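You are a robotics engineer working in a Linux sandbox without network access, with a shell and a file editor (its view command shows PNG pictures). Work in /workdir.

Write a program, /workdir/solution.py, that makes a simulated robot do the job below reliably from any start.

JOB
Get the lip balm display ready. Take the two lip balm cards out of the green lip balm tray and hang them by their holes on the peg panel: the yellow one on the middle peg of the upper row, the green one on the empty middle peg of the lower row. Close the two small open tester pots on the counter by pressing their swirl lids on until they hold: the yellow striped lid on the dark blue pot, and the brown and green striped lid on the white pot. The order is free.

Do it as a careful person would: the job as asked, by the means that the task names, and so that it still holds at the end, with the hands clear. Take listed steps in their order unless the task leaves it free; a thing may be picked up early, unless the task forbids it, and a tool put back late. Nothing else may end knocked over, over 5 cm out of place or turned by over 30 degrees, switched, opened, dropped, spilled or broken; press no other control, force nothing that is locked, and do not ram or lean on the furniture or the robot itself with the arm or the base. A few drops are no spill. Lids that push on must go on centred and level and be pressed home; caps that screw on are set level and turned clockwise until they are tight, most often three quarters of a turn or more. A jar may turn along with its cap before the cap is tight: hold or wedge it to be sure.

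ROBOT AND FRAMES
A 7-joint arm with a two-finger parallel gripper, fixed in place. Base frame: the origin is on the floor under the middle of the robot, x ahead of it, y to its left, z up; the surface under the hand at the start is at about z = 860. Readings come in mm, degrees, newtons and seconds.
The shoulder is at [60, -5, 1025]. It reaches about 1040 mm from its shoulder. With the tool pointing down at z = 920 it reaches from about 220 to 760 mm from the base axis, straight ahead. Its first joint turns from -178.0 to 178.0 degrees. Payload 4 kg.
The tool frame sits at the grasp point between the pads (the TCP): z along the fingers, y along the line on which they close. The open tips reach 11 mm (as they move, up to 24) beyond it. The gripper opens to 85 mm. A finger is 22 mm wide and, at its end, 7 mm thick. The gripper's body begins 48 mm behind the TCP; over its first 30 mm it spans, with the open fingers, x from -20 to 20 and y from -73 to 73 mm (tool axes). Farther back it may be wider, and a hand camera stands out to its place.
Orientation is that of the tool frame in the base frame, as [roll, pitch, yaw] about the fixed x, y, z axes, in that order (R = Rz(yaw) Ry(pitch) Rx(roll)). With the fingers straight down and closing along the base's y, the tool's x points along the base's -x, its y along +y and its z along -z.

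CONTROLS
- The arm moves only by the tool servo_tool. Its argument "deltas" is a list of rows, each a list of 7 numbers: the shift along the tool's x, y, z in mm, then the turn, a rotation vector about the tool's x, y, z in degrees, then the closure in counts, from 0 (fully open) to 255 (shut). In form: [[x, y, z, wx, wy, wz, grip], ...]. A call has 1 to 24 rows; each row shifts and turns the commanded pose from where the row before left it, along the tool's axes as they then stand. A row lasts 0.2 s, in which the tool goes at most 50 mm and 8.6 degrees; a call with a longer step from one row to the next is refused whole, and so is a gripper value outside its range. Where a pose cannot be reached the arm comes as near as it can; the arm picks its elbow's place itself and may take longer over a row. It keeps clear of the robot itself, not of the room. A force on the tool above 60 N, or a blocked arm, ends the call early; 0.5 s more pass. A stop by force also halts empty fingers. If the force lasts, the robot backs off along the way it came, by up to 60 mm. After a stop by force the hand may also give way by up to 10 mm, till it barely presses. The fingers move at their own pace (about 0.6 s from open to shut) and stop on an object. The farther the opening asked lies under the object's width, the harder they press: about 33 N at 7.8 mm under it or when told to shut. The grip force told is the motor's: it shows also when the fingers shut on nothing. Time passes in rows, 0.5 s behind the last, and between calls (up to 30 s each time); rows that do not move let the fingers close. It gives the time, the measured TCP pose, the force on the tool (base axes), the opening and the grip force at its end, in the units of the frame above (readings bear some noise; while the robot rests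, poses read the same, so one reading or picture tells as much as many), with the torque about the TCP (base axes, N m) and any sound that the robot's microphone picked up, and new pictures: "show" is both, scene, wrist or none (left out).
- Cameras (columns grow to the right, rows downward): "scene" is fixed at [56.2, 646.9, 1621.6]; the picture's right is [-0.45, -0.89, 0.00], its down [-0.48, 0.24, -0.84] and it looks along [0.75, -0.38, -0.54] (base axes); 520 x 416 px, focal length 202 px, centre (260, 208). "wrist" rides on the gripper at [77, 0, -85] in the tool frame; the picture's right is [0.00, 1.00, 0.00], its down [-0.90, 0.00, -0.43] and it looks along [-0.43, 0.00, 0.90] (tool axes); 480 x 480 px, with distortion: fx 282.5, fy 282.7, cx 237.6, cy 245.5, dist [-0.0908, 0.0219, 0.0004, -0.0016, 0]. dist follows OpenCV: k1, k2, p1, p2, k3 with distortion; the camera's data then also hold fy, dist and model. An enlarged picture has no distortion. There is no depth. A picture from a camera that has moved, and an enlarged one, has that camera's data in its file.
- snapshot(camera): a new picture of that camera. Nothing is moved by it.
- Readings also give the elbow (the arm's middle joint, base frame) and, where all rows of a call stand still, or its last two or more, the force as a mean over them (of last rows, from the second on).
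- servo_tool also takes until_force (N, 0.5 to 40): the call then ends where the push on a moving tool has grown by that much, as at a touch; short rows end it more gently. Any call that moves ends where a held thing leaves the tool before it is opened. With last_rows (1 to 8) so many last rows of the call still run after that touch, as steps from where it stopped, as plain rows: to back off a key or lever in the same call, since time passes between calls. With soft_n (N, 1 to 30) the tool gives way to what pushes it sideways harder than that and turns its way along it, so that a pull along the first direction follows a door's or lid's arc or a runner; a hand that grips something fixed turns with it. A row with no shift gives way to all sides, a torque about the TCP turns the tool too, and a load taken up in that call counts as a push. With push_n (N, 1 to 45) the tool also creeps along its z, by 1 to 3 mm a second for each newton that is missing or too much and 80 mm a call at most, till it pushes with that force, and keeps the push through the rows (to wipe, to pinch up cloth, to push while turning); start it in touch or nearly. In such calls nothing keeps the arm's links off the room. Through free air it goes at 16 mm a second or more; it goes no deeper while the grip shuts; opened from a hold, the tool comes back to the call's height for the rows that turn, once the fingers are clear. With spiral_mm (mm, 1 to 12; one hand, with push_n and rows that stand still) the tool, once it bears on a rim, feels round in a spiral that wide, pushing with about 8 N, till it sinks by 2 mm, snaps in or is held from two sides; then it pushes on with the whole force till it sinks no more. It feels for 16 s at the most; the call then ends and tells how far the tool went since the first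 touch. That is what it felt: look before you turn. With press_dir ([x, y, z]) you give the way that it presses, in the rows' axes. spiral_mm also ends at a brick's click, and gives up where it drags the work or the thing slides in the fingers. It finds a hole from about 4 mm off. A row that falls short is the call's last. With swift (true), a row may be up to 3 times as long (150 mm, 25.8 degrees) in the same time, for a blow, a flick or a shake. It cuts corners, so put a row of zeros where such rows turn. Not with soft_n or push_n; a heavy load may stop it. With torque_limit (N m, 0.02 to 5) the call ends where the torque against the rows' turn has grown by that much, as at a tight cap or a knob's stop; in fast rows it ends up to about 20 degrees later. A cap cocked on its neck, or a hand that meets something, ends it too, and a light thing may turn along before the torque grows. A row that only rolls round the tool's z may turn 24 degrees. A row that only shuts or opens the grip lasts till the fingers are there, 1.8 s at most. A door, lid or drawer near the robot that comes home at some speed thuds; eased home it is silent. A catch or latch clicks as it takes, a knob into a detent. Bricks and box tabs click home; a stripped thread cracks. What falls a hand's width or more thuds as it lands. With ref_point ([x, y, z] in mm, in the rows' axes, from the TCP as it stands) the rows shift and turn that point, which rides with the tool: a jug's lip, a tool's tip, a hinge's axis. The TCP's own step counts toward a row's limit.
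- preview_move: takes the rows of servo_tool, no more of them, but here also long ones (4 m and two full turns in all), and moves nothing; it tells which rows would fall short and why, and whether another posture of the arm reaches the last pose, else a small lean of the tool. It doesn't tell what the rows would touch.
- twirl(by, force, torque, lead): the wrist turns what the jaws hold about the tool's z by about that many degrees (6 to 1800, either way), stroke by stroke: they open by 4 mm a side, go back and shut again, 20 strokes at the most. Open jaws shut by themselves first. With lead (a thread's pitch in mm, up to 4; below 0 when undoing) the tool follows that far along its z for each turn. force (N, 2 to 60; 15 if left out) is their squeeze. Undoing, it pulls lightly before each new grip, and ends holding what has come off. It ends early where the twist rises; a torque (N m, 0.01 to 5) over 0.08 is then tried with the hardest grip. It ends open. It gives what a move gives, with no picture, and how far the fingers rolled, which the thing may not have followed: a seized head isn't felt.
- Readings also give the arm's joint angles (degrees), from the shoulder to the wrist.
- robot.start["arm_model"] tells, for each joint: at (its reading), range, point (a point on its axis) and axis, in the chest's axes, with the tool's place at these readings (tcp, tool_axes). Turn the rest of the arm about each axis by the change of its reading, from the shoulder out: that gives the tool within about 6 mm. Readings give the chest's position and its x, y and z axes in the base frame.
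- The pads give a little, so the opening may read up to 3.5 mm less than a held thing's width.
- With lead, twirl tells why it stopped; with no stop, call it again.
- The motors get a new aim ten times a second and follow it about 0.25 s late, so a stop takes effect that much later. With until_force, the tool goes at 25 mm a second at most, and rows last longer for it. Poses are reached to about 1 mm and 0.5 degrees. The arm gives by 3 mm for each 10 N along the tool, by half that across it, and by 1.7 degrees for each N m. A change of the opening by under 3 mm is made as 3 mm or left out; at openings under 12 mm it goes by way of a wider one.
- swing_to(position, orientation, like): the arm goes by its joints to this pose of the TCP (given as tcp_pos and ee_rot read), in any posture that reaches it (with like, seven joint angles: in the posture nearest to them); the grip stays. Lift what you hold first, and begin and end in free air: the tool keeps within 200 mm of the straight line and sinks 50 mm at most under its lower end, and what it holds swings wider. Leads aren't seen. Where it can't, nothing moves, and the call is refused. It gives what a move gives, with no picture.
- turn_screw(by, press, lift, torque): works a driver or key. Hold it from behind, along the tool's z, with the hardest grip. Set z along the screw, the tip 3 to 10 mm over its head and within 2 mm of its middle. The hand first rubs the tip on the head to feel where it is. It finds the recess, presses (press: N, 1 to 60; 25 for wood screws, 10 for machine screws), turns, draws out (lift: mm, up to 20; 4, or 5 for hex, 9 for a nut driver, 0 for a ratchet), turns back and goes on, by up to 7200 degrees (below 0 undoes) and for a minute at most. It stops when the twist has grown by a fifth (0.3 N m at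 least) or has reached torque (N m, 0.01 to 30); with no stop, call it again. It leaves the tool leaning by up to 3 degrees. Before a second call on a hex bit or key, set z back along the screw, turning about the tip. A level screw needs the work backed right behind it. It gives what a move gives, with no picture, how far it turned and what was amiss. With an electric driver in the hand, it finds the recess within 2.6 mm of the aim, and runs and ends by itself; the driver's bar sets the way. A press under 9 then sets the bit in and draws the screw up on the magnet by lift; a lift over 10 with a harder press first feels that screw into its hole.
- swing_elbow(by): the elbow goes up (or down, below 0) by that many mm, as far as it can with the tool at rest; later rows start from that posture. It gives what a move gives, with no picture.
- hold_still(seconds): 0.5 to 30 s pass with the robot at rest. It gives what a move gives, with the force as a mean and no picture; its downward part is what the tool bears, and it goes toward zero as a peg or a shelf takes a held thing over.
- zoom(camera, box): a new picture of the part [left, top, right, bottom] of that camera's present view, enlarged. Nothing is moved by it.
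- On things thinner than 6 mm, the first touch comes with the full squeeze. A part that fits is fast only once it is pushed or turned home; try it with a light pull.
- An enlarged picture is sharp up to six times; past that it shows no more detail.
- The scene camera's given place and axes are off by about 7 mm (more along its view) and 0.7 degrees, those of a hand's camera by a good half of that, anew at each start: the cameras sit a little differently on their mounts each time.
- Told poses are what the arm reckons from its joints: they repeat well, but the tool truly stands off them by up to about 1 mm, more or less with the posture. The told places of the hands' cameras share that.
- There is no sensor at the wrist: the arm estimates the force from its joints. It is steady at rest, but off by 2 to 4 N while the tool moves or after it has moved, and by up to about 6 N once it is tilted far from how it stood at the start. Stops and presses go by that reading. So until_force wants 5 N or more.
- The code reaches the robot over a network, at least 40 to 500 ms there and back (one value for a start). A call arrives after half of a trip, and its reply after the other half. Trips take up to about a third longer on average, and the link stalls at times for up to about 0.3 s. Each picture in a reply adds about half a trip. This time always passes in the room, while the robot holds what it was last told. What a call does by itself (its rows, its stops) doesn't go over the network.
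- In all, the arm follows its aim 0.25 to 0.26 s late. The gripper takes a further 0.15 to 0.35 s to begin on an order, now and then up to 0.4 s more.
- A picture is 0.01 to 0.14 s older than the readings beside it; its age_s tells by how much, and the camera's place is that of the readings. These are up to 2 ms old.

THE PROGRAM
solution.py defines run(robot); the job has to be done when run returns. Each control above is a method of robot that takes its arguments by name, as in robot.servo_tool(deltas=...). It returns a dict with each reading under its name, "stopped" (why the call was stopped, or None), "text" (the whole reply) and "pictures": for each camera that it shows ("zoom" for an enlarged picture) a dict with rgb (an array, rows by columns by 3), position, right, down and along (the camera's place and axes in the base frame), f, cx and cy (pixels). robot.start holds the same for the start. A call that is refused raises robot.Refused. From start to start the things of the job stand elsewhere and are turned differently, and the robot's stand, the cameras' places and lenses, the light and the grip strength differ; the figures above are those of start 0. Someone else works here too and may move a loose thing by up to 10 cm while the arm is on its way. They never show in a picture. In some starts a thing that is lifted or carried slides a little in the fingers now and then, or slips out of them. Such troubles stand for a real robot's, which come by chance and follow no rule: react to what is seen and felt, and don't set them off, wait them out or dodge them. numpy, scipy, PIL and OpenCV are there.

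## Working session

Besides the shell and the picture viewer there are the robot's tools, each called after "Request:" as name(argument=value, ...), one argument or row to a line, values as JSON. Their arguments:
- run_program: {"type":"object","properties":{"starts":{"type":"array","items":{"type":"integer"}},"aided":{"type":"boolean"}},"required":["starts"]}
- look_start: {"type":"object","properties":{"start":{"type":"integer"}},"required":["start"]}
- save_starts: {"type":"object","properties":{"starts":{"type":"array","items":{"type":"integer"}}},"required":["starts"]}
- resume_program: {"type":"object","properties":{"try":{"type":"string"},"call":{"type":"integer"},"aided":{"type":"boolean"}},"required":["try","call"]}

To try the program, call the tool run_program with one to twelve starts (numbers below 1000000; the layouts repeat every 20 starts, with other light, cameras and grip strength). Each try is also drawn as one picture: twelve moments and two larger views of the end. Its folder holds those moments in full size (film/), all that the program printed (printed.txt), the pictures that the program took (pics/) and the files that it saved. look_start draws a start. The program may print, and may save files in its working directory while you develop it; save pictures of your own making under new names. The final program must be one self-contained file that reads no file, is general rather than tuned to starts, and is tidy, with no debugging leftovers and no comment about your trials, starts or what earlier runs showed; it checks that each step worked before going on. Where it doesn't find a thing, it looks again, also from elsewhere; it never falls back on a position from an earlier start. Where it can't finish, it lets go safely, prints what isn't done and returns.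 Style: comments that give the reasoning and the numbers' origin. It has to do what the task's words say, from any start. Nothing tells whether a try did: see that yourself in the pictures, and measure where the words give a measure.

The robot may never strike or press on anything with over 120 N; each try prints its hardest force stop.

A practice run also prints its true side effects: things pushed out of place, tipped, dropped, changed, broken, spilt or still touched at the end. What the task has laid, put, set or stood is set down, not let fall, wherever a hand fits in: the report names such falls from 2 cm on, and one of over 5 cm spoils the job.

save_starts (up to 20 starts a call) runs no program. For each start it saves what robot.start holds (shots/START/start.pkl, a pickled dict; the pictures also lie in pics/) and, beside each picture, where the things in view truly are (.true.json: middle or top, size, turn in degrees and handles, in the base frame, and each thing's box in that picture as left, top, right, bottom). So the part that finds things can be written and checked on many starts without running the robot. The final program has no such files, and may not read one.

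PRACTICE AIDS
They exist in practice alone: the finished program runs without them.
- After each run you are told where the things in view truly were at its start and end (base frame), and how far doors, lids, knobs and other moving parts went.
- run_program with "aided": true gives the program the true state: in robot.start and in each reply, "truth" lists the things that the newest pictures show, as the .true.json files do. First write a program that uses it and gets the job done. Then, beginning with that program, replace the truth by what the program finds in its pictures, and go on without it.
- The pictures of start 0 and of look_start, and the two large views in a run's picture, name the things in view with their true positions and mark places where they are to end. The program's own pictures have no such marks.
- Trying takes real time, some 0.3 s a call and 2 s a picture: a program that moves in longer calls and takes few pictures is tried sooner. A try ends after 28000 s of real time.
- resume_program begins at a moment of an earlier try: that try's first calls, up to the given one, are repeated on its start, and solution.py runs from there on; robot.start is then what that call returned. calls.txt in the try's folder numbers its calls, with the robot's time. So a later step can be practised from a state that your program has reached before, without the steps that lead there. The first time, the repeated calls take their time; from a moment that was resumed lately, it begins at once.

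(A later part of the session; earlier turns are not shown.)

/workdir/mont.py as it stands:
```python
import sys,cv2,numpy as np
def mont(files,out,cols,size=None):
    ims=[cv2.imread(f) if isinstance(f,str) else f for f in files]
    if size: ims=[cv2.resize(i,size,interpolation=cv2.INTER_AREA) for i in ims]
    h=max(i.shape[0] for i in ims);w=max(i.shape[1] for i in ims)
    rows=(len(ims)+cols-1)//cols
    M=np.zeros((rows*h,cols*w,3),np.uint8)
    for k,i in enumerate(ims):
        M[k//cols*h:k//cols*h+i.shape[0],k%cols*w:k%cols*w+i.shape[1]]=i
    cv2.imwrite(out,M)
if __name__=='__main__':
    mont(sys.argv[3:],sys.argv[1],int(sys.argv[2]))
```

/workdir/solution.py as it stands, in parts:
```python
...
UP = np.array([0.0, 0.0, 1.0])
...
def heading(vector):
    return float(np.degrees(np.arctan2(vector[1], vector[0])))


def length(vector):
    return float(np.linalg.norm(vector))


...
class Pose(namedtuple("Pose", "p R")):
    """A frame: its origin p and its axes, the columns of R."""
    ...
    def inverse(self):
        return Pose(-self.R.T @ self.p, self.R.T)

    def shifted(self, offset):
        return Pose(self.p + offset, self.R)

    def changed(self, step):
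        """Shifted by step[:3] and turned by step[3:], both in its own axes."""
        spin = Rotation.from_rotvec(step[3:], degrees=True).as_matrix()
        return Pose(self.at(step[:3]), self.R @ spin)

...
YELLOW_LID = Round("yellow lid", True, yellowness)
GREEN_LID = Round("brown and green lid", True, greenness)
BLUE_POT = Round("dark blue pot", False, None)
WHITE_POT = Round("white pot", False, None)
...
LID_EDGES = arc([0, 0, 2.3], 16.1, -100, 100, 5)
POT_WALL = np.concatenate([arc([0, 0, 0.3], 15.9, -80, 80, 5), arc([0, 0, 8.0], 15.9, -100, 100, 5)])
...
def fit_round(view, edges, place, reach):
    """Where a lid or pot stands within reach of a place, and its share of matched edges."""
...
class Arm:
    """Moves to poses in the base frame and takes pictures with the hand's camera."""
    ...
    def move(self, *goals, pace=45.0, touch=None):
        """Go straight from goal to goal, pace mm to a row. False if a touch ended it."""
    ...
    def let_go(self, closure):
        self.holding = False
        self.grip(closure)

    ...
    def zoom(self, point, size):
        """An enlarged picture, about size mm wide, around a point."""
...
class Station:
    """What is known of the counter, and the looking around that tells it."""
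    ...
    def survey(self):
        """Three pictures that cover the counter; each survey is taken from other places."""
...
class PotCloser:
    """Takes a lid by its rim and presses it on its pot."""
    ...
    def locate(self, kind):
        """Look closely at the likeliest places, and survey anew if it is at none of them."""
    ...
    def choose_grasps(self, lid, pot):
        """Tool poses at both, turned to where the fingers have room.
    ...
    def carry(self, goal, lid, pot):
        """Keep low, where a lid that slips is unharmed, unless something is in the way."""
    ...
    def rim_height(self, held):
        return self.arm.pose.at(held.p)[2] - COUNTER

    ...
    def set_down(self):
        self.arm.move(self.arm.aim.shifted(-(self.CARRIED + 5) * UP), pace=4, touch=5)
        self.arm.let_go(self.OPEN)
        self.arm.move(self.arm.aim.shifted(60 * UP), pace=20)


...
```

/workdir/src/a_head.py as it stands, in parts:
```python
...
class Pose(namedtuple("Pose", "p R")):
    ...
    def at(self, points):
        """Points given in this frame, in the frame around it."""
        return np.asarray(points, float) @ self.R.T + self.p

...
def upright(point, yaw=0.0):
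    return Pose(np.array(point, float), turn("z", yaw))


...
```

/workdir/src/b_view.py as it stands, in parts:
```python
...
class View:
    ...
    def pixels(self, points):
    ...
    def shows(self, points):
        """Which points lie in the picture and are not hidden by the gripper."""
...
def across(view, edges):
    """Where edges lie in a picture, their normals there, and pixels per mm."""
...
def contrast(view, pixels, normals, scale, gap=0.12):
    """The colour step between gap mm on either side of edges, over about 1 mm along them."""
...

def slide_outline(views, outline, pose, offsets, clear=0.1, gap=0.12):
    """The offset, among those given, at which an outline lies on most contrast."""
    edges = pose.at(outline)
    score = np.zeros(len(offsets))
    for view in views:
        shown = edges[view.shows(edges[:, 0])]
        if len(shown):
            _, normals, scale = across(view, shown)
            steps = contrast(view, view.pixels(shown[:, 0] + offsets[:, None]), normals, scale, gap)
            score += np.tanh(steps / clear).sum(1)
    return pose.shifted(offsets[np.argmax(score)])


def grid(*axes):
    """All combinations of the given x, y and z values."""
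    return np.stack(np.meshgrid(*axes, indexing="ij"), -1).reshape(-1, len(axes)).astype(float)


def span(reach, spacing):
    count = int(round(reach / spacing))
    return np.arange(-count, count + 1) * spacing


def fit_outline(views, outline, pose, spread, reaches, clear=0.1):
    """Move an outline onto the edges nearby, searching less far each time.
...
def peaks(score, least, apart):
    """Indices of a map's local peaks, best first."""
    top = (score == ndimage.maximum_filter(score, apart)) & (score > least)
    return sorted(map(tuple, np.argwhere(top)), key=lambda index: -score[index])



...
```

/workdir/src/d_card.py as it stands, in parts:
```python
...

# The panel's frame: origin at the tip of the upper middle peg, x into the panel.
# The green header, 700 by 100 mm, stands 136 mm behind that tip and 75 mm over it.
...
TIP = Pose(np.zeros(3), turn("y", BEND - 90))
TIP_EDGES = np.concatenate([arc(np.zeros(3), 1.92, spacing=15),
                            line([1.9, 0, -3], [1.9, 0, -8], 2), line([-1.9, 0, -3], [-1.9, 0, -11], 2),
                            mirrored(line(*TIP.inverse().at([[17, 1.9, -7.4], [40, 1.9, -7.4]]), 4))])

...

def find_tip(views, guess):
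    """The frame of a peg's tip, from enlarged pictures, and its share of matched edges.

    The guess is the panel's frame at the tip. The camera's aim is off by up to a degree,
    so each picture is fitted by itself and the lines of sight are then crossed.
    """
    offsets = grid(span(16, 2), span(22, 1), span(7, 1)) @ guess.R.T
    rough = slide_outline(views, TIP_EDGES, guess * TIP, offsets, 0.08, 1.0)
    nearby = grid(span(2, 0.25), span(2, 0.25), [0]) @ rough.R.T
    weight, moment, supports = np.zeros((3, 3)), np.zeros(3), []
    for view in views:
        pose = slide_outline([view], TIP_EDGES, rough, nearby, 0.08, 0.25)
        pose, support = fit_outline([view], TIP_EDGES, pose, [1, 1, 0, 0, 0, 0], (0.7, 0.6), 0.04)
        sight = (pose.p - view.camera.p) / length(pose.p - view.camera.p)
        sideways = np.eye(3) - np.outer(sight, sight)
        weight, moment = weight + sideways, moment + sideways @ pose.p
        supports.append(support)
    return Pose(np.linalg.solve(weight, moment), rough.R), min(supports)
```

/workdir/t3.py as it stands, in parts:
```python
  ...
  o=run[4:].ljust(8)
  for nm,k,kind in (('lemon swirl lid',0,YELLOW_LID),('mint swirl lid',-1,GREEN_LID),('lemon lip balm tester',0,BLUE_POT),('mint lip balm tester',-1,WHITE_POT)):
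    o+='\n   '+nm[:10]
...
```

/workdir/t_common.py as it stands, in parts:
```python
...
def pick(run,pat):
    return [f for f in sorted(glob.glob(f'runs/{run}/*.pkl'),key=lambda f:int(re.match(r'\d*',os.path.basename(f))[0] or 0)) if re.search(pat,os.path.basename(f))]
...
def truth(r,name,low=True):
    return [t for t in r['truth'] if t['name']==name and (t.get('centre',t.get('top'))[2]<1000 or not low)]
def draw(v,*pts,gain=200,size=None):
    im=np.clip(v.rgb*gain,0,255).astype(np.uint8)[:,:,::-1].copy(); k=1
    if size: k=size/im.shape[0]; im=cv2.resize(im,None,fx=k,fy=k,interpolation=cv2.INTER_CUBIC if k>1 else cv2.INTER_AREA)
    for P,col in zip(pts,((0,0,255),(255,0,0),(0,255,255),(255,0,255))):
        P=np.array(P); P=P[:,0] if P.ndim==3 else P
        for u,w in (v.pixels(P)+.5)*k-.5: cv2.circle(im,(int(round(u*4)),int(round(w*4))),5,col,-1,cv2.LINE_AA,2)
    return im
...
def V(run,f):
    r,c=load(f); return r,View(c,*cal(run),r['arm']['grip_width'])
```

View /workdir/v/a.png

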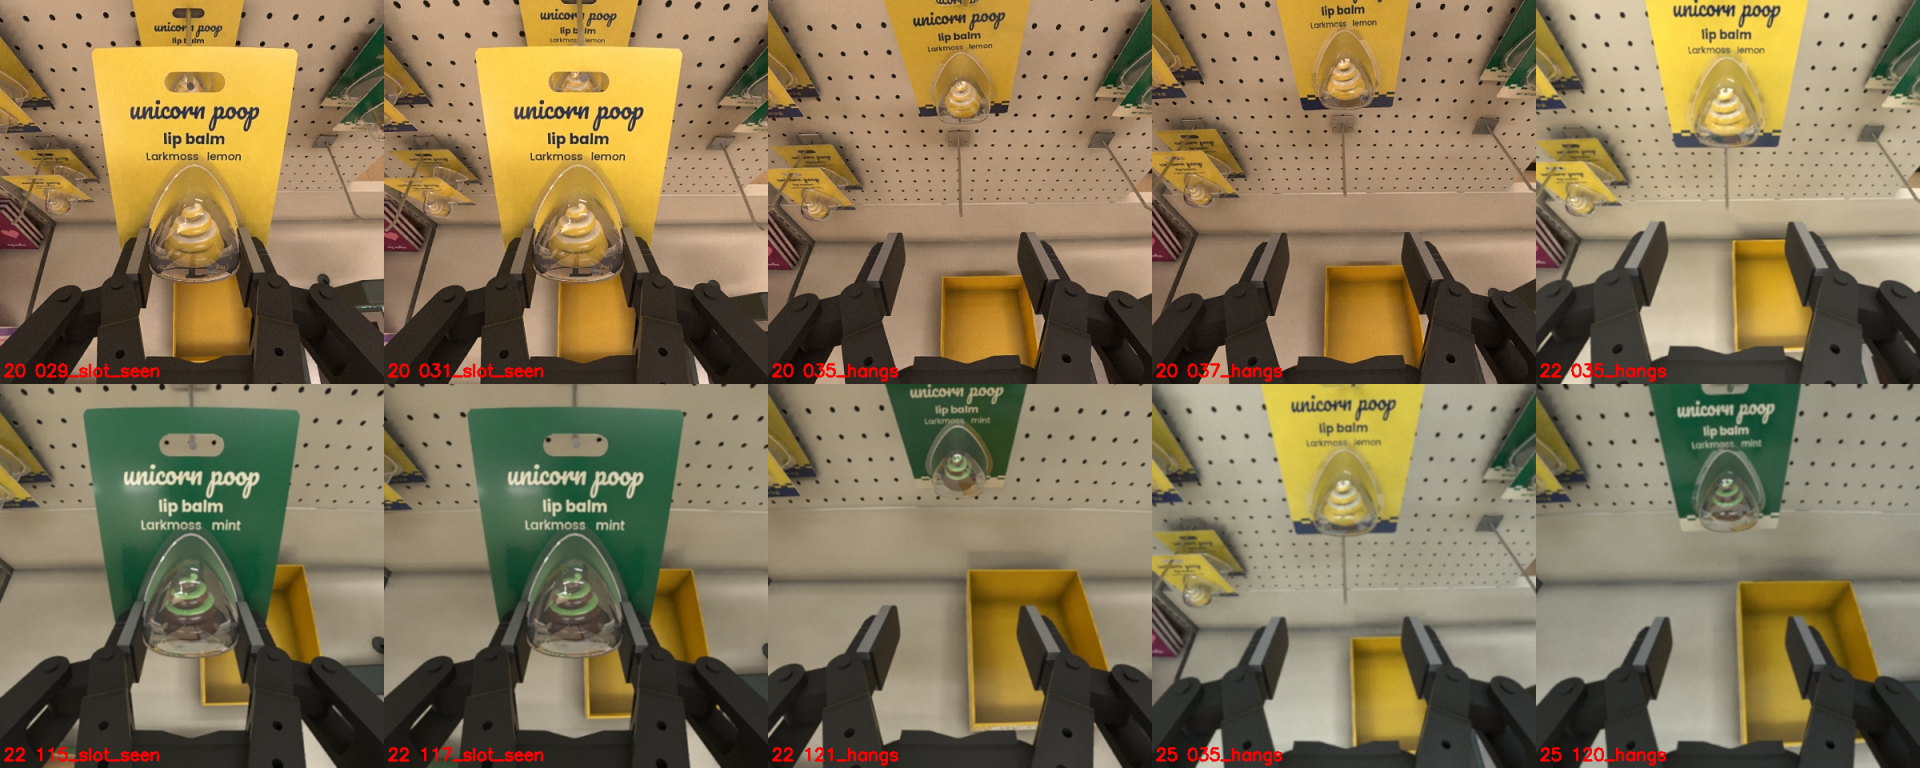

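```bash
cd /workdir && grep -B9 "the lid was not where" runs/022_start20/log.txt | cut -c1-190; grep -B14 -m1 "^ tap" runs/022_start22/log.txt | cut -c1-150;  grep -A16 -m1 "^ tap" runs/022_start22/log.txt | cut -c1-170; cat > t6.py <<'E'
exec(open('t_common.py').read())
ims=[]
for run in ['022_start25']:
    vs=[V(run,f)[1] for f in pick(run,'find_peg')[:3]]
    q,s=find_tip(vs,upright([801,207,1367.4])); print(q.p,s)
    for v in vs:
        ims.append(draw(v,q.at(TIP_EDGES),(upright([798.5,210,1367.4])*TIP).at(TIP_EDGES),size=640))
mont(ims,'v/a.png',3)
E
python t6.py
```

```text
  127 locate zoom
 round yellow lid [ 459.4 -346.6  860. ] 0.65 yellow lid
  128 pick servo t194.9 p[466.9, -350.9, 990.8] r[180.0, -24.9, -40.6] F[1.1, -0.5, -2.0] w52.4 g0.1 q[-17, 20, 32, 102, -20, 38, 18]   
  129 pick servo t196.9 p[459.4, -346.3, 930.7] r[-180.0, 0.0, -41.1] F[1.0, -0.4, 0.4] w52.4 g0.0 q[-23, 37, 31, 80, -20, 68, 15]   
  130 pick zoom
 lid [ 459.1 -347.2  860. ] 0.55
  131 pick servo t199.5 p[458.7, -346.6, 885.6] r[-180.0, 0.0, -41.1] F[0.1, 0.5, 0.4] w52.4 g0.1 q[-23, 40, 31, 84, -22, 62, 17]   
  132 pick zoom
 lid [ 460.2 -350.3  860. ] 0.45
failed: close the dark blue pot the lid was not where it had been seen
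  194 pick zoom
 lid [487.7  49.6 860. ] 0.93
  195 pick servo t288.7 p[487.7, 49.4, 887.2] r[-179.9, 0.0, 6.5] F[-1.6, -1.4, 2.1] w32.1 g27.5 q[24, 28, 25, 104, -15, 51, 14]   
  196 pick zoom
 gripped [487.8  49.4 860. ] 0.97
  197 pick servo t289.9 p[487.6, 49.0, 904.7] r[-179.9, -0.1, 6.5] F[-2.5, -1.2, 2.4] w32.1 g27.4 q[24, 26, 25, 103, -14, 54, 13]   
  198 carry servo t291.7 p[343.0, -38.0, 904.3] r[-179.8, -0.1, -7.6] F[-0.9, -1.6, 3.6] w32.1 g27.8 q[20, 10, 32, 128, -8, 44, 10]   
  199 enter zoom
 enter [0.  0.1 0. ] 0.97 [342.5 -37.3 860. ] 0.92
  200 enter servo t292.7 p[342.5, -37.0, 901.9] r[-179.9, 0.0, -7.5] F[-0.7, -1.5, 4.5] w32.1 g27.6 q[20, 10, 32, 128, -8, 44, 10]   
  201 enter servo t293.5 p[342.6, -37.0, 902.0] r[-179.9, 0.0, -7.5] F[-0.8, -1.5, 4.5] w32.1 g27.1 q[20, 10, 32, 128, -8, 44, 10]   
  202 enter servo t294.3 p[341.7, -38.0, 902.4] r[-179.9, 0.0, -7.5] F[-0.6, -1.7, 3.9] w32.1 g27.8 q[20, 10, 32, 128, -8, 44, 10]   
  203 enter servo t295.1 p[343.1, -37.7, 902.1] r[-179.9, 0.1, -7.5] F[0.1, -1.2, 3.1] w32.1 g28.0 q[20, 10, 32, 128, -8, 44, 10]   
  204 enter servo t296.9 p[343.2, -38.1, 897.2] r[-179.9, 0.0, -7.5] F[-0.2, -0.4, 3.8] w32.1 g27.7 q[19, 11, 32, 128, -8, 43, 10] stopped in row 6: t
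 tap 10.0 [ 0.9 -0.6 -5. ]
 tap 10.0 [ 0.9 -0.6 -5. ]
  205 push servo t297.9 p[343.4, -37.9, 897.0] r[-179.9, -0.1, -7.5] F[-1.8, -0.2, 13.6] w32.1 g27.4 q[19, 11, 32, 128, -8, 43, 11]   
  206 push servo t298.9 p[343.3, -37.9, 896.1] r[180.0, -0.1, -7.6] F[-2.6, -0.9, 19.1] w32.1 g27.4 q[19, 11, 32, 128, -8, 42, 10]  HEARD snap 
  207 push servo t299.7 p[342.6, -37.1, 897.2] r[-179.9, 0.0, -7.5] F[-1.1, -0.5, 2.0] w32.1 g27.7 q[19, 10, 32, 128, -8, 43, 10]   
  208 holds servo t300.9 p[342.8, -37.4, 908.6] r[-179.9, 0.0, -7.5] F[-0.3, 0.8, -0.1] w32.1 g27.6 q[20, 9, 32, 127, -7, 45, 9]   
  209 holds zoom
 holds 0.5138888888888888 0.8333333333333334
  210 holds servo t302.3 p[342.4, -37.9, 896.9] r[-179.9, 0.0, -7.5] F[0.2, -0.9, 1.1] w32.1 g27.9 q[19, 11, 31, 128, -8, 43, 10]   
  211 set_down servo t303.3 p[343.2, -38.0, 896.0] r[-179.9, 0.0, -7.5] F[0.4, -0.8, 2.8] w32.1 g27.5 q[19, 11, 31, 128, -8, 43, 10] stopped in row 2: the force on the to
  212 set_down servo t304.5 p[343.1, -38.0, 895.9] r[-179.9, 0.0, -7.5] F[0.7, -1.3, 1.6] w51.6 g0.1 q[19, 11, 31, 128, -8, 43, 10]   
  213 set_down servo t305.9 p[343.0, -37.6, 956.1] r[-179.9, -0.1, -7.5] F[-1.6, 0.7, 1.2] w51.6 g0.1 q[21, 3, 31, 122, -2, 55, 4]   
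done: close the dark blue pot
  214 close servo t306.7 p[342.7, -37.7, 956.3] r[-179.9, 0.0, -7.5] F[-0.9, 1.1, 1.1] w51.6 g0.1 q[21, 3, 31, 122, -2, 55, 4]   
  215 look_down servo t310.6 p[411.4, -176.7, 991.5] r[179.9, -24.8, -26.4] F[-0.9, -0.7, 2.6] w51.6 g0.0 q[12, -1, 39, 124, 1, 32, 0]   
  216 look_down snapshot
  217 locate zoom
 round white pot [ 403.7 -174.4  860. ] 0.92 white pot
[ 799.43  209.38 1366.62] 0.6363636363636364
```

View /workdir/v/a.png

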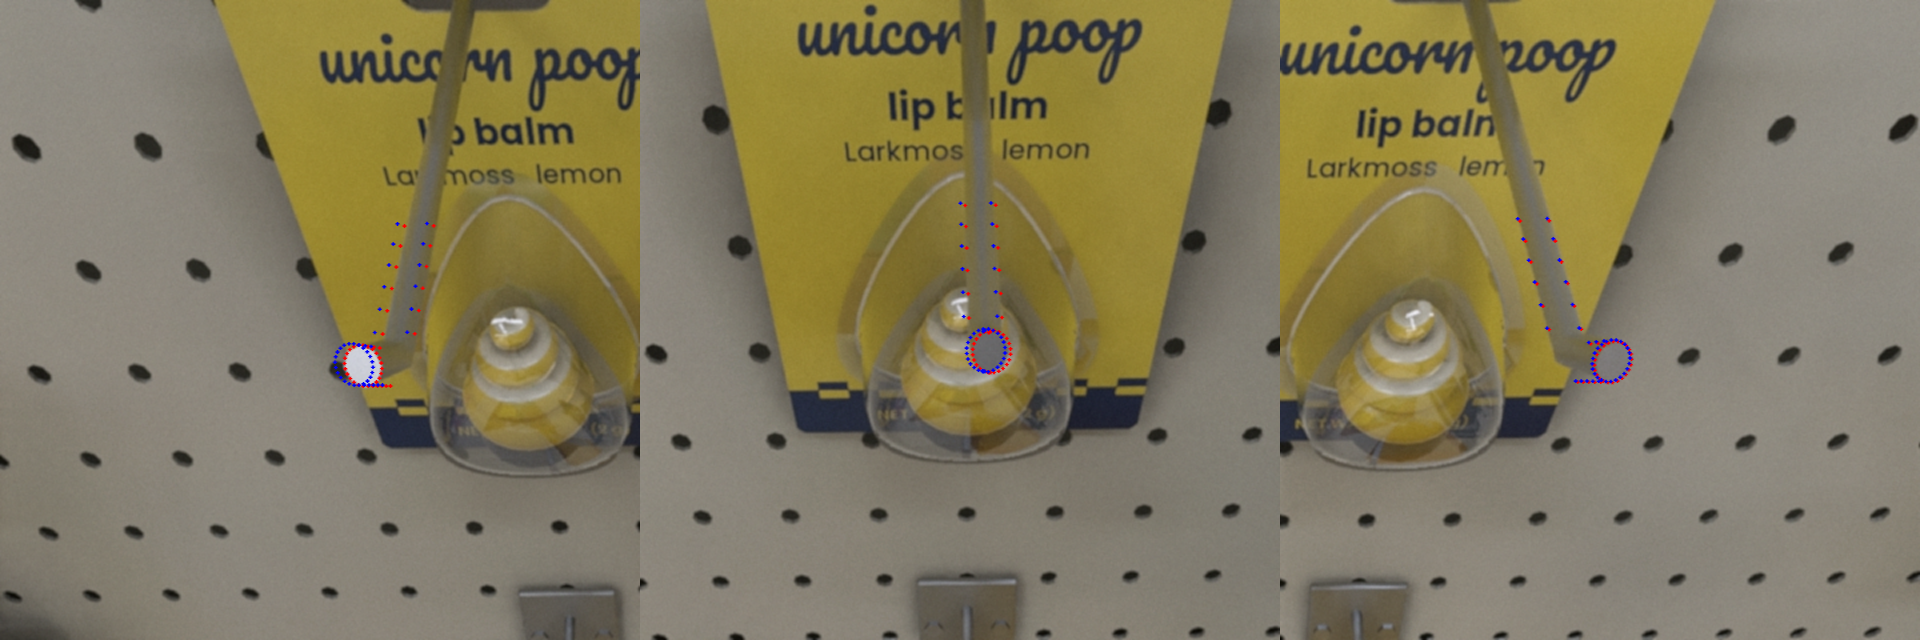

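```bash
cd /workdir && python - <<'E'
s=open('src/b_view.py').read()
a=s.index("def slide_outline"); b=s.index("def grid(")
s=s[:a]+'''def edge_scores(views, outline, pose, offsets, clear, gap):
    """How much contrast an outline lies on at each of these offsets."""
    edges = pose.at(outline)
    score = np.zeros(len(offsets))
    for view in views:
        shown = edges[view.shows(edges[:, 0])]
        if len(shown):
            _, normals, scale = across(view, shown)
            steps = contrast(view, view.pixels(shown[:, 0] + offsets[:, None]), normals, scale, gap)
            score += np.tanh(steps / clear).sum(1)
    return score


def slide_outline(views, outline, pose, offsets, clear=0.1, gap=0.12):
    """The pose shifted by that offset at which the outline lies on most contrast."""
    return pose.shifted(offsets[np.argmax(edge_scores(views, outline, pose, offsets, clear, gap))])


'''+s[b:]
open('src/b_view.py','w').write(s)
s=open('src/d_card.py').read()
s=s.replace("[[17, 1.9, -7.4], [40, 1.9, -7.4]]), 4)","[[15, 1.9, -7.4], [51, 1.9, -7.4]]), 4)")
s=s[:s.index("def find_tip")]+'''def find_tip(views, guess):
    """The place of a peg's tip, from enlarged pictures, and its share of matched edges.

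    The guess is the panel's frame at the tip. The camera's aim is off by up to a degree,
    so each picture is fitted by itself and the lines of sight are then crossed.
    """
    def refine(rough):
        nearby = grid(span(1.5, 0.25), span(1.5, 0.25), [0]) @ rough.R.T
        weight, moment, supports = np.zeros((3, 3)), np.zeros(3), []
        for view in views:
            pose = slide_outline([view], TIP_EDGES, rough, nearby, 0.08, 0.25)
            pose, support = fit_outline([view], TIP_EDGES, pose, [1, 1, 0, 0, 0, 1], (0.7, 0.6), 0.04)
            sight = (pose.p - view.camera.p) / length(pose.p - view.camera.p)
            sideways = np.eye(3) - np.outer(sight, sight)
            weight, moment = weight + sideways, moment + sideways @ pose.p
            supports.append(support)
        return np.linalg.solve(weight, moment), float(np.mean(supports))

    steps = span(16, 1.5), span(22, 0.75), span(7, 1)
    offsets = (grid(*steps) @ guess.R.T).reshape(*map(len, steps), 3)
    scores = edge_scores(views, TIP_EDGES, guess * TIP, offsets.reshape(-1, 3), 0.08, 0.7)
    return max((refine((guess * TIP).shifted(offsets[index]))
                for index in peaks(scores.reshape(offsets.shape[:3]), 0, 3)[:8]), key=lambda fit: fit[1])
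'''
open('src/d_card.py','w').write(s)
E
cat > t9.py <<'E'
exec(open('t_common.py').read())
import time
rng=np.random.default_rng(0)
for run in sorted(map(os.path.basename,glob.glob('runs/02[12]_*'))):
    fs=pick(run,'tips|find_peg'); r,v=V(run,fs[0]); t=truth(r,'upper middle peg',False)[0]
    P=upright(t.get('centre',t.get('top')),t['yaw']+90); P=Pose(P.at([-69.5,0,7.4]),P.R)
    o=run[9:].ljust(3)
    for k,d in ((0,0),(3,180)):
        vs=[V(run,f)[1] for f in fs[k:k+3]]
        for i in range(2):
            t0=time.time(); T=P.shifted([0,0,-d])
            q,s=find_tip(vs,T.changed(rng.uniform(-1,1,6)*[8,15,0,0,0,1.5])); o+=f'| {s:.2f} {(T*TIP).inverse().at(q).round(1)}'
    print(o,'%.1f'%(time.time()-t0))
E
python t9.py
cat > x2.py <<'E'
def run(robot):
    arm=Arm(robot); st=Station(arm); st.survey(); c=PotCloser(st)
    for lid,pot,n1,n2 in ((GREEN_LID,WHITE_POT,'mint swirl lid','mint lip balm tester'),(YELLOW_LID,BLUE_POT,'lemon swirl lid','lemon lip balm tester')):
        arm.let_go(100)
        for k,n in ((lid,n1),(pot,n2)): c.places[k]=np.r_[SPY.T[n]['centre'][:2],860.]; c.locate(k)
        a,b=c.choose_grasps(lid,pot); held=c.pick(lid,a); c.carry(b.shifted(18*UP),lid,pot)
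        base=arm.aim; R=upright([0,0,0],heading(base.R[:,0])).R
        for i,d in enumerate(grid(span(1.5,.6),span(1.5,.6),[0])):
            arm.move(base.shifted(R@d+3*UP),base.shifted(R@d-3*UP),pace=6); p1=arm.pose
            if i%7==0:
                e=p1.at(held.p); v=arm.zoom(e,50); rim,s1=fit_round(v,LID_EDGES,e,2); pl,s2=fit_round(v,POT_WALL,c.places[pot],2); c.places[pot]=pl
                off=rim-e; print('VIS',pot.name,np.round(off@R,2).tolist(),np.round(pl,2).tolist(),round(s1,2),round(s2,2))
            arm.move(base.shifted(R@d-12*UP),pace=1.5,touch=5); p2=arm.pose
            print('TAP',pot.name[0],*np.round(np.r_[d[:2],((p1.p-base.p)@R)[:2],((p1.at(held.p)+off-pl)@R)[:2],((p2.at(held.p)+off-pl)@R)[:2],c.rim_height(held)],2))
            arm.move(arm.aim.shifted(6*UP),pace=6)
        c.carry(a.shifted(18*UP),lid,pot); c.set_down()
E
cat src/[a-g]_*.py x2.py dev_tail.py > solution.py
```

```text
20 | 0.69 [ 1.3 -0.5  1.2]| 0.70 [ 1.2 -0.2  0.4]| 0.83 [1.2 0.3 0.4]| 0.80 [1.2 0.3 0.4] 0.4
22 | 0.74 [-0.4  0.6 -0.6]| 0.74 [-0.4  0.6 -0.6]| 0.75 [-0.4  0.3  0.1]| 0.79 [-0.4  0.2  0.2] 0.4
23 | 0.74 [-0.   0.1 -1.8]| 0.65 [-0.   0.1 -1.9]| 0.84 [-0.1 -0.1  0.1]| 0.77 [ 0.2 -0.5 -1.4] 0.5
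24 | 0.77 [-0.1  0.4  0.9]| 0.79 [-0.1  0.4  0.8]| 0.83 [-0.   0.5  0.4]| 0.74 [-0.5  0.5  0.5] 0.5
25 | 0.79 [ 0.1 -0.6 -1.1]| 0.62 [ 0.2 -0.7 -0.9]| 0.70 [-0.3 -0.8 -0.5]| 0.82 [ 0.1 -0.8 -0.6] 0.5
28 | 0.72 [ 0.   0.8 -0.9]| 0.81 [-0.1  0.6 -0.4]| 0.87 [-0.2  0.4 -0.4]| 0.75 [ 0.1  0.8 -2. ] 0.5
37 | 0.67 [ 0.1 -0.4 -0.7]| 0.74 [ 0.1 -0.2 -0.8]| 0.76 [ 0.1 -0.3 -0.7]| 0.73 [ 0.4 -0.7 -2.1] 0.4
38 | 0.74 [-0.3 -0.3 -0.4]| 0.74 [-0.3 -0.5 -0.4]| 0.71 [ 0.1  0.2 -0.4]| 0.73 [ 0.  -0.1  0.1] 0.5
20 | 0.76 [ 1.2 -0.3  1.4]| 0.67 [ 1.4 -0.1 -0.4]| 0.77 [ 1.2 -0.   0.5]| 0.76 [ 1.3  0.1 -0.7] 0.4
22 | 0.63 [ 0.6  0.9 -3.3]| 0.59 [-0.3  0.6 -1.2]| 0.72 [-0.4  0.2 -0.4]| 0.69 [-0.4  0.2 -0.4] 0.4
25 | 0.78 [-0.1 -0.6 -1. ]| 0.76 [-0.1 -0.5 -1.1]| 0.79 [ 0.1 -0.3 -1.5]| 0.81 [ 0.1 -0.4 -0.9] 0.4
```

Request:
run_program(
  starts=[20,22,25,31],
  aided=true,
)

```text
start 20: the program ran to its end; ended at 260 s after 205 calls; force stops 0; side effects: none; picture: runs/023_start20/film.png
truly, at the start (base frame, mm): lemon lip balm middle [490.0, 385.0, 880.0], turned -89.0 degrees; upper middle peg top [868.0, 160.0, 1360.0], turned -90.0 degrees; mint lip balm middle [490.0, 283.0, 880.0], turned -89.0 degrees; lower middle peg top [845.0, 160.0, 1180.0], turned -90.0 degrees; lemon lip balm tester middle [348.0, 312.0, 866.0], turned -24.0 degrees; mint lip balm tester middle [265.0, 88.0, 866.0], turned -31.0 degrees; price checker switch middle [456.0, -112.0, 899.0], turned to 12.0 degrees (shut -12.0, open 12.0); void key middle [456.0, -190.0, 898.0], slid to -0.0 (shut 0.0, open 3.0); clear key middle [456.0, -250.0, 898.0], slid to -0.0 (shut 0.0, open 3.0); mint swirl lid middle [310.0, 0.0, 873.0], turned -90.0 degrees; returns bin middle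 [720.0, 108.0, 902.0], turned -90.0 degrees; mint lip balm middle [864.0, -60.0, 1307.0], turned -90.0 degrees; label printer lid middle [648.0, -450.0, 950.0], turned to -0.0 degrees (shut 0.0, open 110.0); lip balm tray middle [490.0, 278.0, 890.0], turned -90.0 degrees
truly, at the end (base frame, mm): lemon lip balm middle [490.0, 385.0, 880.0], turned -89.0 degrees; upper middle peg top [868.0, 160.0, 1360.0], turned -90.0 degrees; mint lip balm middle [490.0, 283.0, 880.0], turned -89.0 degrees; lower middle peg top [845.0, 160.0, 1180.0], turned -90.0 degrees; lemon lip balm tester middle [347.0, 314.0, 866.0], turned -24.0 degrees; mint lip balm tester middle [264.0, 88.0, 866.0], turned -31.0 degrees; lemon swirl lid middle [310.0, 381.0, 873.0], turned -90.0 degrees; lip balm tray middle [490.0, 278.0, 890.0], turned -90.0 degrees; top stock chest drawer middle [494.0, 290.0, 744.0], slid to 0.0 (shut 0.0, open 615.0); mint swirl lid middle [310.0, 0.0, 873.0], turned -90.0 degrees; memo pad middle [610.0, 625.0, 926.0], turned -90.0 degrees; memo pad middle [623.0, 621.0, 926.0], turned -90.0 degrees; second stock chest drawer middle [494.0, 290.0, 608.0], slid to 0.0 (shut 0.0, open 615.0); memo pad box middle [623.0, 638.0, 916.0], turned -90.0 degrees; memo pad middle [636.0, 625.0, 926.0], turned -90.0 degrees; memo pad middle [649.0, 621.0, 926.0], turned -90.0 degrees
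truly, parts that move: price checker switch turns from -12 (shut) to 12 (open) degrees: 12 at the start, 12 to 12 on the way, 12 at the end; void key slides from 0 (shut) to 3 (open) mm: -0 at the start, -0 to -0 on the way, -0 at the end; clear key slides from 0 (shut) to 3 (open) mm: -0 at the start, -0 to -0 on the way, -0 at the end; label printer lid turns from 0 (shut) to 110 (open) degrees: -0 at the start, -0 to -0 on the way, -0 at the end; print key slides from 0 (shut) to 3 (open) mm: -0 at the start, -0 to -0 on the way, -0 at the end; top stock chest drawer slides from 0 (shut) to 615 (open) mm: 0 at the start, 0 to 0 on the way, 0 at the end; left counter cupboard door turns from 0 (shut) to 108 (open) degrees: 0 at the start, 0 to 0 on the way, 0 at the end; second stock chest drawer slides from 0 (shut) to 615 (open) mm: 0 at the start, 0 to 0 on the way, 0 at the end
TAP d 0.6 0.6 -0.27 -0.13 1.12 -1.24 1.49 -1.04 13.7
TAP d 0.6 1.2 0.33 0.83 1.73 -0.27 1.81 -0.06 13.7
TAP d 1.2 -1.2 0.51 -1.72 1.86 -2.83 2.34 -2.7 13.8
VIS dark blue pot [0.84, -0.12, 0.0] [347.35, 313.84, 860.0] 0.88 0.76
TAP d 1.2 -0.6 1.05 -0.82 2.05 -2.5 2.4 -2.59 13.7
TAP d 1.2 0.0 0.99 -0.33 2.0 -2.01 2.28 -2.02 13.8
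TAP d 1.2 0.6 0.59 0.11 1.59 -1.57 1.81 -1.5 13.8
TAP d 1.2 1.2 1.2 1.22 2.2 -0.46 2.28 -0.39 13.8
 calls 205 t 260.2

start 22: the program ran to its end; ended at 259 s after 205 calls; force stops 0; side effects: none; picture: runs/023_start22/film.png
truly, at the start (base frame, mm): lemon lip balm middle [635.0, -158.0, 880.0], turned -134.0 degrees; upper middle peg top [727.0, -501.0, 1360.0], turned -135.0 degrees; mint lip balm middle [563.0, -231.0, 880.0], turned -134.0 degrees; lower middle peg top [711.0, -484.0, 1180.0], turned -135.0 degrees; lemon lip balm tester middle [343.0, -37.0, 866.0], turned -135.0 degrees; mint lip balm tester middle [404.0, -175.0, 866.0], turned 22.0 degrees; lemon swirl lid middle [488.0, 49.0, 873.0], turned -135.0 degrees; mint swirl lid middle [219.0, -219.0, 873.0], turned -135.0 degrees; lip balm tray middle [559.0, -234.0, 890.0], turned -135.0 degrees
truly, at the end (base frame, mm): lemon lip balm middle [635.0, -158.0, 880.0], turned -134.0 degrees; upper middle peg top [727.0, -501.0, 1360.0], turned -135.0 degrees; mint lip balm middle [563.0, -231.0, 880.0], turned -134.0 degrees; lower middle peg top [711.0, -484.0, 1180.0], turned -135.0 degrees; lemon lip balm tester middle [343.0, -38.0, 866.0], turned -136.0 degrees; mint lip balm tester middle [404.0, -176.0, 866.0], turned 23.0 degrees; lemon swirl lid middle [488.0, 49.0, 873.0], turned -134.0 degrees; lip balm tray middle [559.0, -234.0, 890.0], turned -135.0 degrees; mint swirl lid middle [220.0, -220.0, 873.0], turned -134.0 degrees; memo pad middle [873.0, 10.0, 926.0], turned -135.0 degrees; memo pad middle [880.0, -1.0, 926.0], turned -135.0 degrees; memo pad box middle [891.0, 11.0, 916.0], turned -135.0 degrees; memo pad middle [892.0, -8.0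, 926.0], turned -135.0 degrees; memo pad middle [898.0, -20.0, 926.0], turned -135.0 degrees; memo pad middle [910.0, -26.0, 926.0], turned -135.0 degrees
truly, parts that move: price checker switch turns from -12 (shut) to 12 (open) degrees: 12 at the start, 12 to 12 on the way, 12 at the end; void key slides from 0 (shut) to 3 (open) mm: -0 at the start, -0 to -0 on the way, -0 at the end; top stock chest drawer slides from 0 (shut) to 615 (open) mm: 0 at the start, 0 to 0 on the way, 0 at the end
TAP d 0.6 0.6 0.33 0.94 1.04 0.66 1.34 0.7 13.7
TAP d 0.6 1.2 -0.03 1.4 0.68 1.11 1.31 0.89 13.6
TAP d 1.2 -1.2 1.21 -1.16 1.92 -1.45 2.08 -1.12 13.3
VIS dark blue pot [0.49, 0.02, 0.0] [343.22, -37.47, 860.0] 0.84 0.82
TAP d 1.2 -0.6 1.14 -0.56 2.06 -0.54 2.24 -0.42 13.3
TAP d 1.2 0.0 1.14 0.14 2.07 0.17 2.25 0.29 13.4
TAP d 1.2 0.6 0.83 1.01 1.75 1.03 2.38 1.21 13.7
TAP d 1.2 1.2 1.22 1.06 2.15 1.08 2.26 1.0 13.6
 calls 205 t 258.9

start 25: the program ran to its end; ended at 324 s after 205 calls; force stops 0; side effects: none; picture: runs/023_start25/film.png
truly, at the start (base frame, mm): lemon lip balm middle [543.0, 387.0, 880.0], turned -89.0 degrees; upper middle peg top [868.0, 210.0, 1360.0], turned -90.0 degrees; mint lip balm middle [543.0, 285.0, 880.0], turned -89.0 degrees; lower middle peg top [845.0, 210.0, 1180.0], turned -90.0 degrees; lemon lip balm tester middle [326.0, 279.0, 866.0], turned 46.0 degrees; mint lip balm tester middle [191.0, 231.0, 866.0], turned -145.0 degrees; price checker switch middle [456.0, -62.0, 899.0], turned to 12.0 degrees (shut -12.0, open 12.0); void key middle [456.0, -140.0, 898.0], slid to -0.0 (shut 0.0, open 3.0); mint swirl lid middle [310.0, 50.0, 873.0], turned -90.0 degrees; clear key middle [456.0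, -200.0, 898.0], slid to -0.0 (shut 0.0, open 3.0); lip balm tray middle [543.0, 280.0, 890.0], turned -90.0 degrees
truly, at the end (base frame, mm): upper middle peg top [868.0, 210.0, 1360.0], turned -90.0 degrees; mint lip balm middle [543.0, 285.0, 880.0], turned -89.0 degrees; lower middle peg top [845.0, 210.0, 1180.0], turned -90.0 degrees; lemon lip balm tester middle [327.0, 280.0, 866.0], turned 44.0 degrees; mint lip balm tester middle [191.0, 232.0, 866.0], turned -144.0 degrees; lemon swirl lid middle [311.0, 430.0, 873.0], turned -90.0 degrees; top stock chest drawer middle [494.0, 340.0, 744.0], slid to 0.0 (shut 0.0, open 615.0); lip balm tray middle [543.0, 280.0, 890.0], turned -90.0 degrees; memo pad middle [610.0, 675.0, 926.0], turned -90.0 degrees; mint swirl lid middle [310.0, 49.0, 873.0], turned -91.0 degrees; memo pad middle [623.0, 671.0, 926.0], turned -90.0 degrees; second stock chest drawer middle [494.0, 340.0, 608.0], slid to 0.0 (shut 0.0, open 615.0); memo pad box middle [623.0, 688.0, 916.0], turned -90.0 degrees; memo pad middle [636.0, 675.0, 926.0], turned -90.0 degrees; memo pad middle [649.0, 671.0, 926.0], turned -90.0 degrees; memo pad middle [662.0, 675.0, 926.0], turned -90.0 degrees
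truly, parts that move: price checker switch turns from -12 (shut) to 12 (open) degrees: 12 at the start, 12 to 12 on the way, 12 at the end; void key slides from 0 (shut) to 3 (open) mm: -0 at the start, -0 to -0 on the way, -0 at the end; clear key slides from 0 (shut) to 3 (open) mm: -0 at the start, -0 to -0 on the way, -0 at the end; label printer lid turns from 0 (shut) to 110 (open) degrees: -0 at the start, -0 to -0 on the way, -0 at the end; print key slides from 0 (shut) to 3 (open) mm: -0 at the start, -0 to -0 on the way, -0 at the end; top stock chest drawer slides from 0 (shut) to 615 (open) mm: 0 at the start, 0 to 0 on the way, 0 at the end; left counter cupboard door turns from 0 (shut) to 108 (open) degrees: 0 at the start, 0 to 0 on the way, 0 at the end; second stock chest drawer slides from 0 (shut) to 615 (open) mm: 0 at the start, 0 to 0 on the way, 0 at the end
TAP d 0.6 0.6 0.05 0.27 1.53 -0.17 1.75 0.04 10.7
TAP d 0.6 1.2 0.57 1.75 2.01 1.31 2.33 1.02 13.3
TAP d 1.2 -1.2 0.94 -1.37 2.42 -1.81 2.71 -1.39 13.5
VIS dark blue pot [-0.42, -0.07, 0.0] [328.07, 279.29, 860.0] 0.79 0.69
TAP d 1.2 -0.6 1.37 -0.96 1.55 -1.59 1.67 -1.52 13.4
TAP d 1.2 0.0 1.39 0.17 1.58 -0.46 1.51 -0.24 13.1
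TAP d 1.2 0.6 1.39 0.31 1.58 -0.32 1.44 -0.17 13.1
TAP d 1.2 1.2 0.99 1.45 1.22 0.82 1.6 0.67 13.1
 calls 205 t 324.2

start 31: the program ran to its end; ended at 226 s after 205 calls; force stops 0; side effects: none; picture: runs/023_start31/film.png
truly, at the start (base frame, mm): lemon lip balm middle [527.0, 387.0, 880.0], turned -89.0 degrees; upper middle peg top [868.0, 210.0, 1360.0], turned -90.0 degrees; mint lip balm middle [527.0, 285.0, 880.0], turned -89.0 degrees; lower middle peg top [845.0, 210.0, 1180.0], turned -90.0 degrees; lemon lip balm tester middle [383.0, 398.0, 866.0], turned 70.0 degrees; mint lip balm tester middle [399.0, 114.0, 866.0], turned 42.0 degrees; price checker switch middle [456.0, -62.0, 899.0], turned to 12.0 degrees (shut -12.0, open 12.0); void key middle [456.0, -140.0, 898.0], slid to -0.0 (shut 0.0, open 3.0); mint swirl lid middle [310.0, 50.0, 873.0], turned -90.0 degrees; clear key middle [456.0, -200.0, 898.0], slid to -0.0 (shut 0.0, open 3.0); lip balm tray middle [527.0, 280.0, 890.0], turned -90.0 degrees
truly, at the end (base frame, mm): lemon lip balm middle [527.0, 387.0, 880.0], turned -89.0 degrees; upper middle peg top [868.0, 210.0, 1360.0], turned -90.0 degrees; mint lip balm middle [527.0, 285.0, 880.0], turned -89.0 degrees; lower middle peg top [845.0, 210.0, 1180.0], turned -90.0 degrees; lemon lip balm tester middle [386.0, 403.0, 866.0], turned 70.0 degrees; mint lip balm tester middle [402.0, 114.0, 866.0], turned 42.0 degrees; lemon swirl lid middle [310.0, 431.0, 873.0], turned -90.0 degrees; lip balm tray middle [527.0, 280.0, 890.0], turned -90.0 degrees; top stock chest drawer middle [494.0, 340.0, 744.0], slid to 0.0 (shut 0.0, open 615.0); mint swirl lid middle [311.0, 50.0, 873.0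], turned -91.0 degrees; memo pad middle [610.0, 675.0, 926.0], turned -90.0 degrees; memo pad middle [623.0, 671.0, 926.0], turned -90.0 degrees; second stock chest drawer middle [494.0, 340.0, 608.0], slid to 0.0 (shut 0.0, open 615.0); memo pad box middle [623.0, 688.0, 916.0], turned -90.0 degrees; memo pad middle [636.0, 675.0, 926.0], turned -90.0 degrees; memo pad middle [649.0, 671.0, 926.0], turned -90.0 degrees
truly, parts that move: price checker switch turns from -12 (shut) to 12 (open) degrees: 12 at the start, 12 to 12 on the way, 12 at the end; void key slides from 0 (shut) to 3 (open) mm: -0 at the start, -0 to -0 on the way, -0 at the end; clear key slides from 0 (shut) to 3 (open) mm: -0 at the start, -0 to -0 on the way, -0 at the end; label printer lid turns from 0 (shut) to 110 (open) degrees: -0 at the start, -0 to -0 on the way, -0 at the end; print key slides from 0 (shut) to 3 (open) mm: -0 at the start, -0 to -0 on the way, -0 at the end; top stock chest drawer slides from 0 (shut) to 615 (open) mm: 0 at the start, 0 to 0 on the way, 0 at the end; left counter cupboard door turns from 0 (shut) to 108 (open) degrees: 0 at the start, 0 to 0 on the way, 0 at the end; second stock chest drawer slides from 0 (shut) to 615 (open) mm: 0 at the start, 0 to 0 on the way, 0 at the end
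TAP d 0.6 0.6 0.74 1.33 -1.89 0.36 -1.63 0.24 13.0
TAP d 0.6 1.2 0.42 0.94 -2.22 0.02 -2.06 -0.12 13.1
TAP d 1.2 -1.2 1.38 -0.72 -1.25 -1.65 -1.0 -1.54 13.1
VIS dark blue pot [-0.41, 0.3, 0.0] [385.2, 401.92, 860.0] 0.78 0.86
TAP d 1.2 -0.6 0.69 -0.51 -3.18 -1.0 -2.75 -0.91 13.0
TAP d 1.2 0.0 1.5 -0.24 -2.37 -0.78 -2.19 -0.32 13.1
TAP d 1.2 0.6 1.02 1.3 -2.8 0.81 -2.24 0.53 13.1
TAP d 1.2 1.2 0.68 1.41 -3.2 0.92 -2.02 0.75 13.0
 calls 205 t 226.3
```

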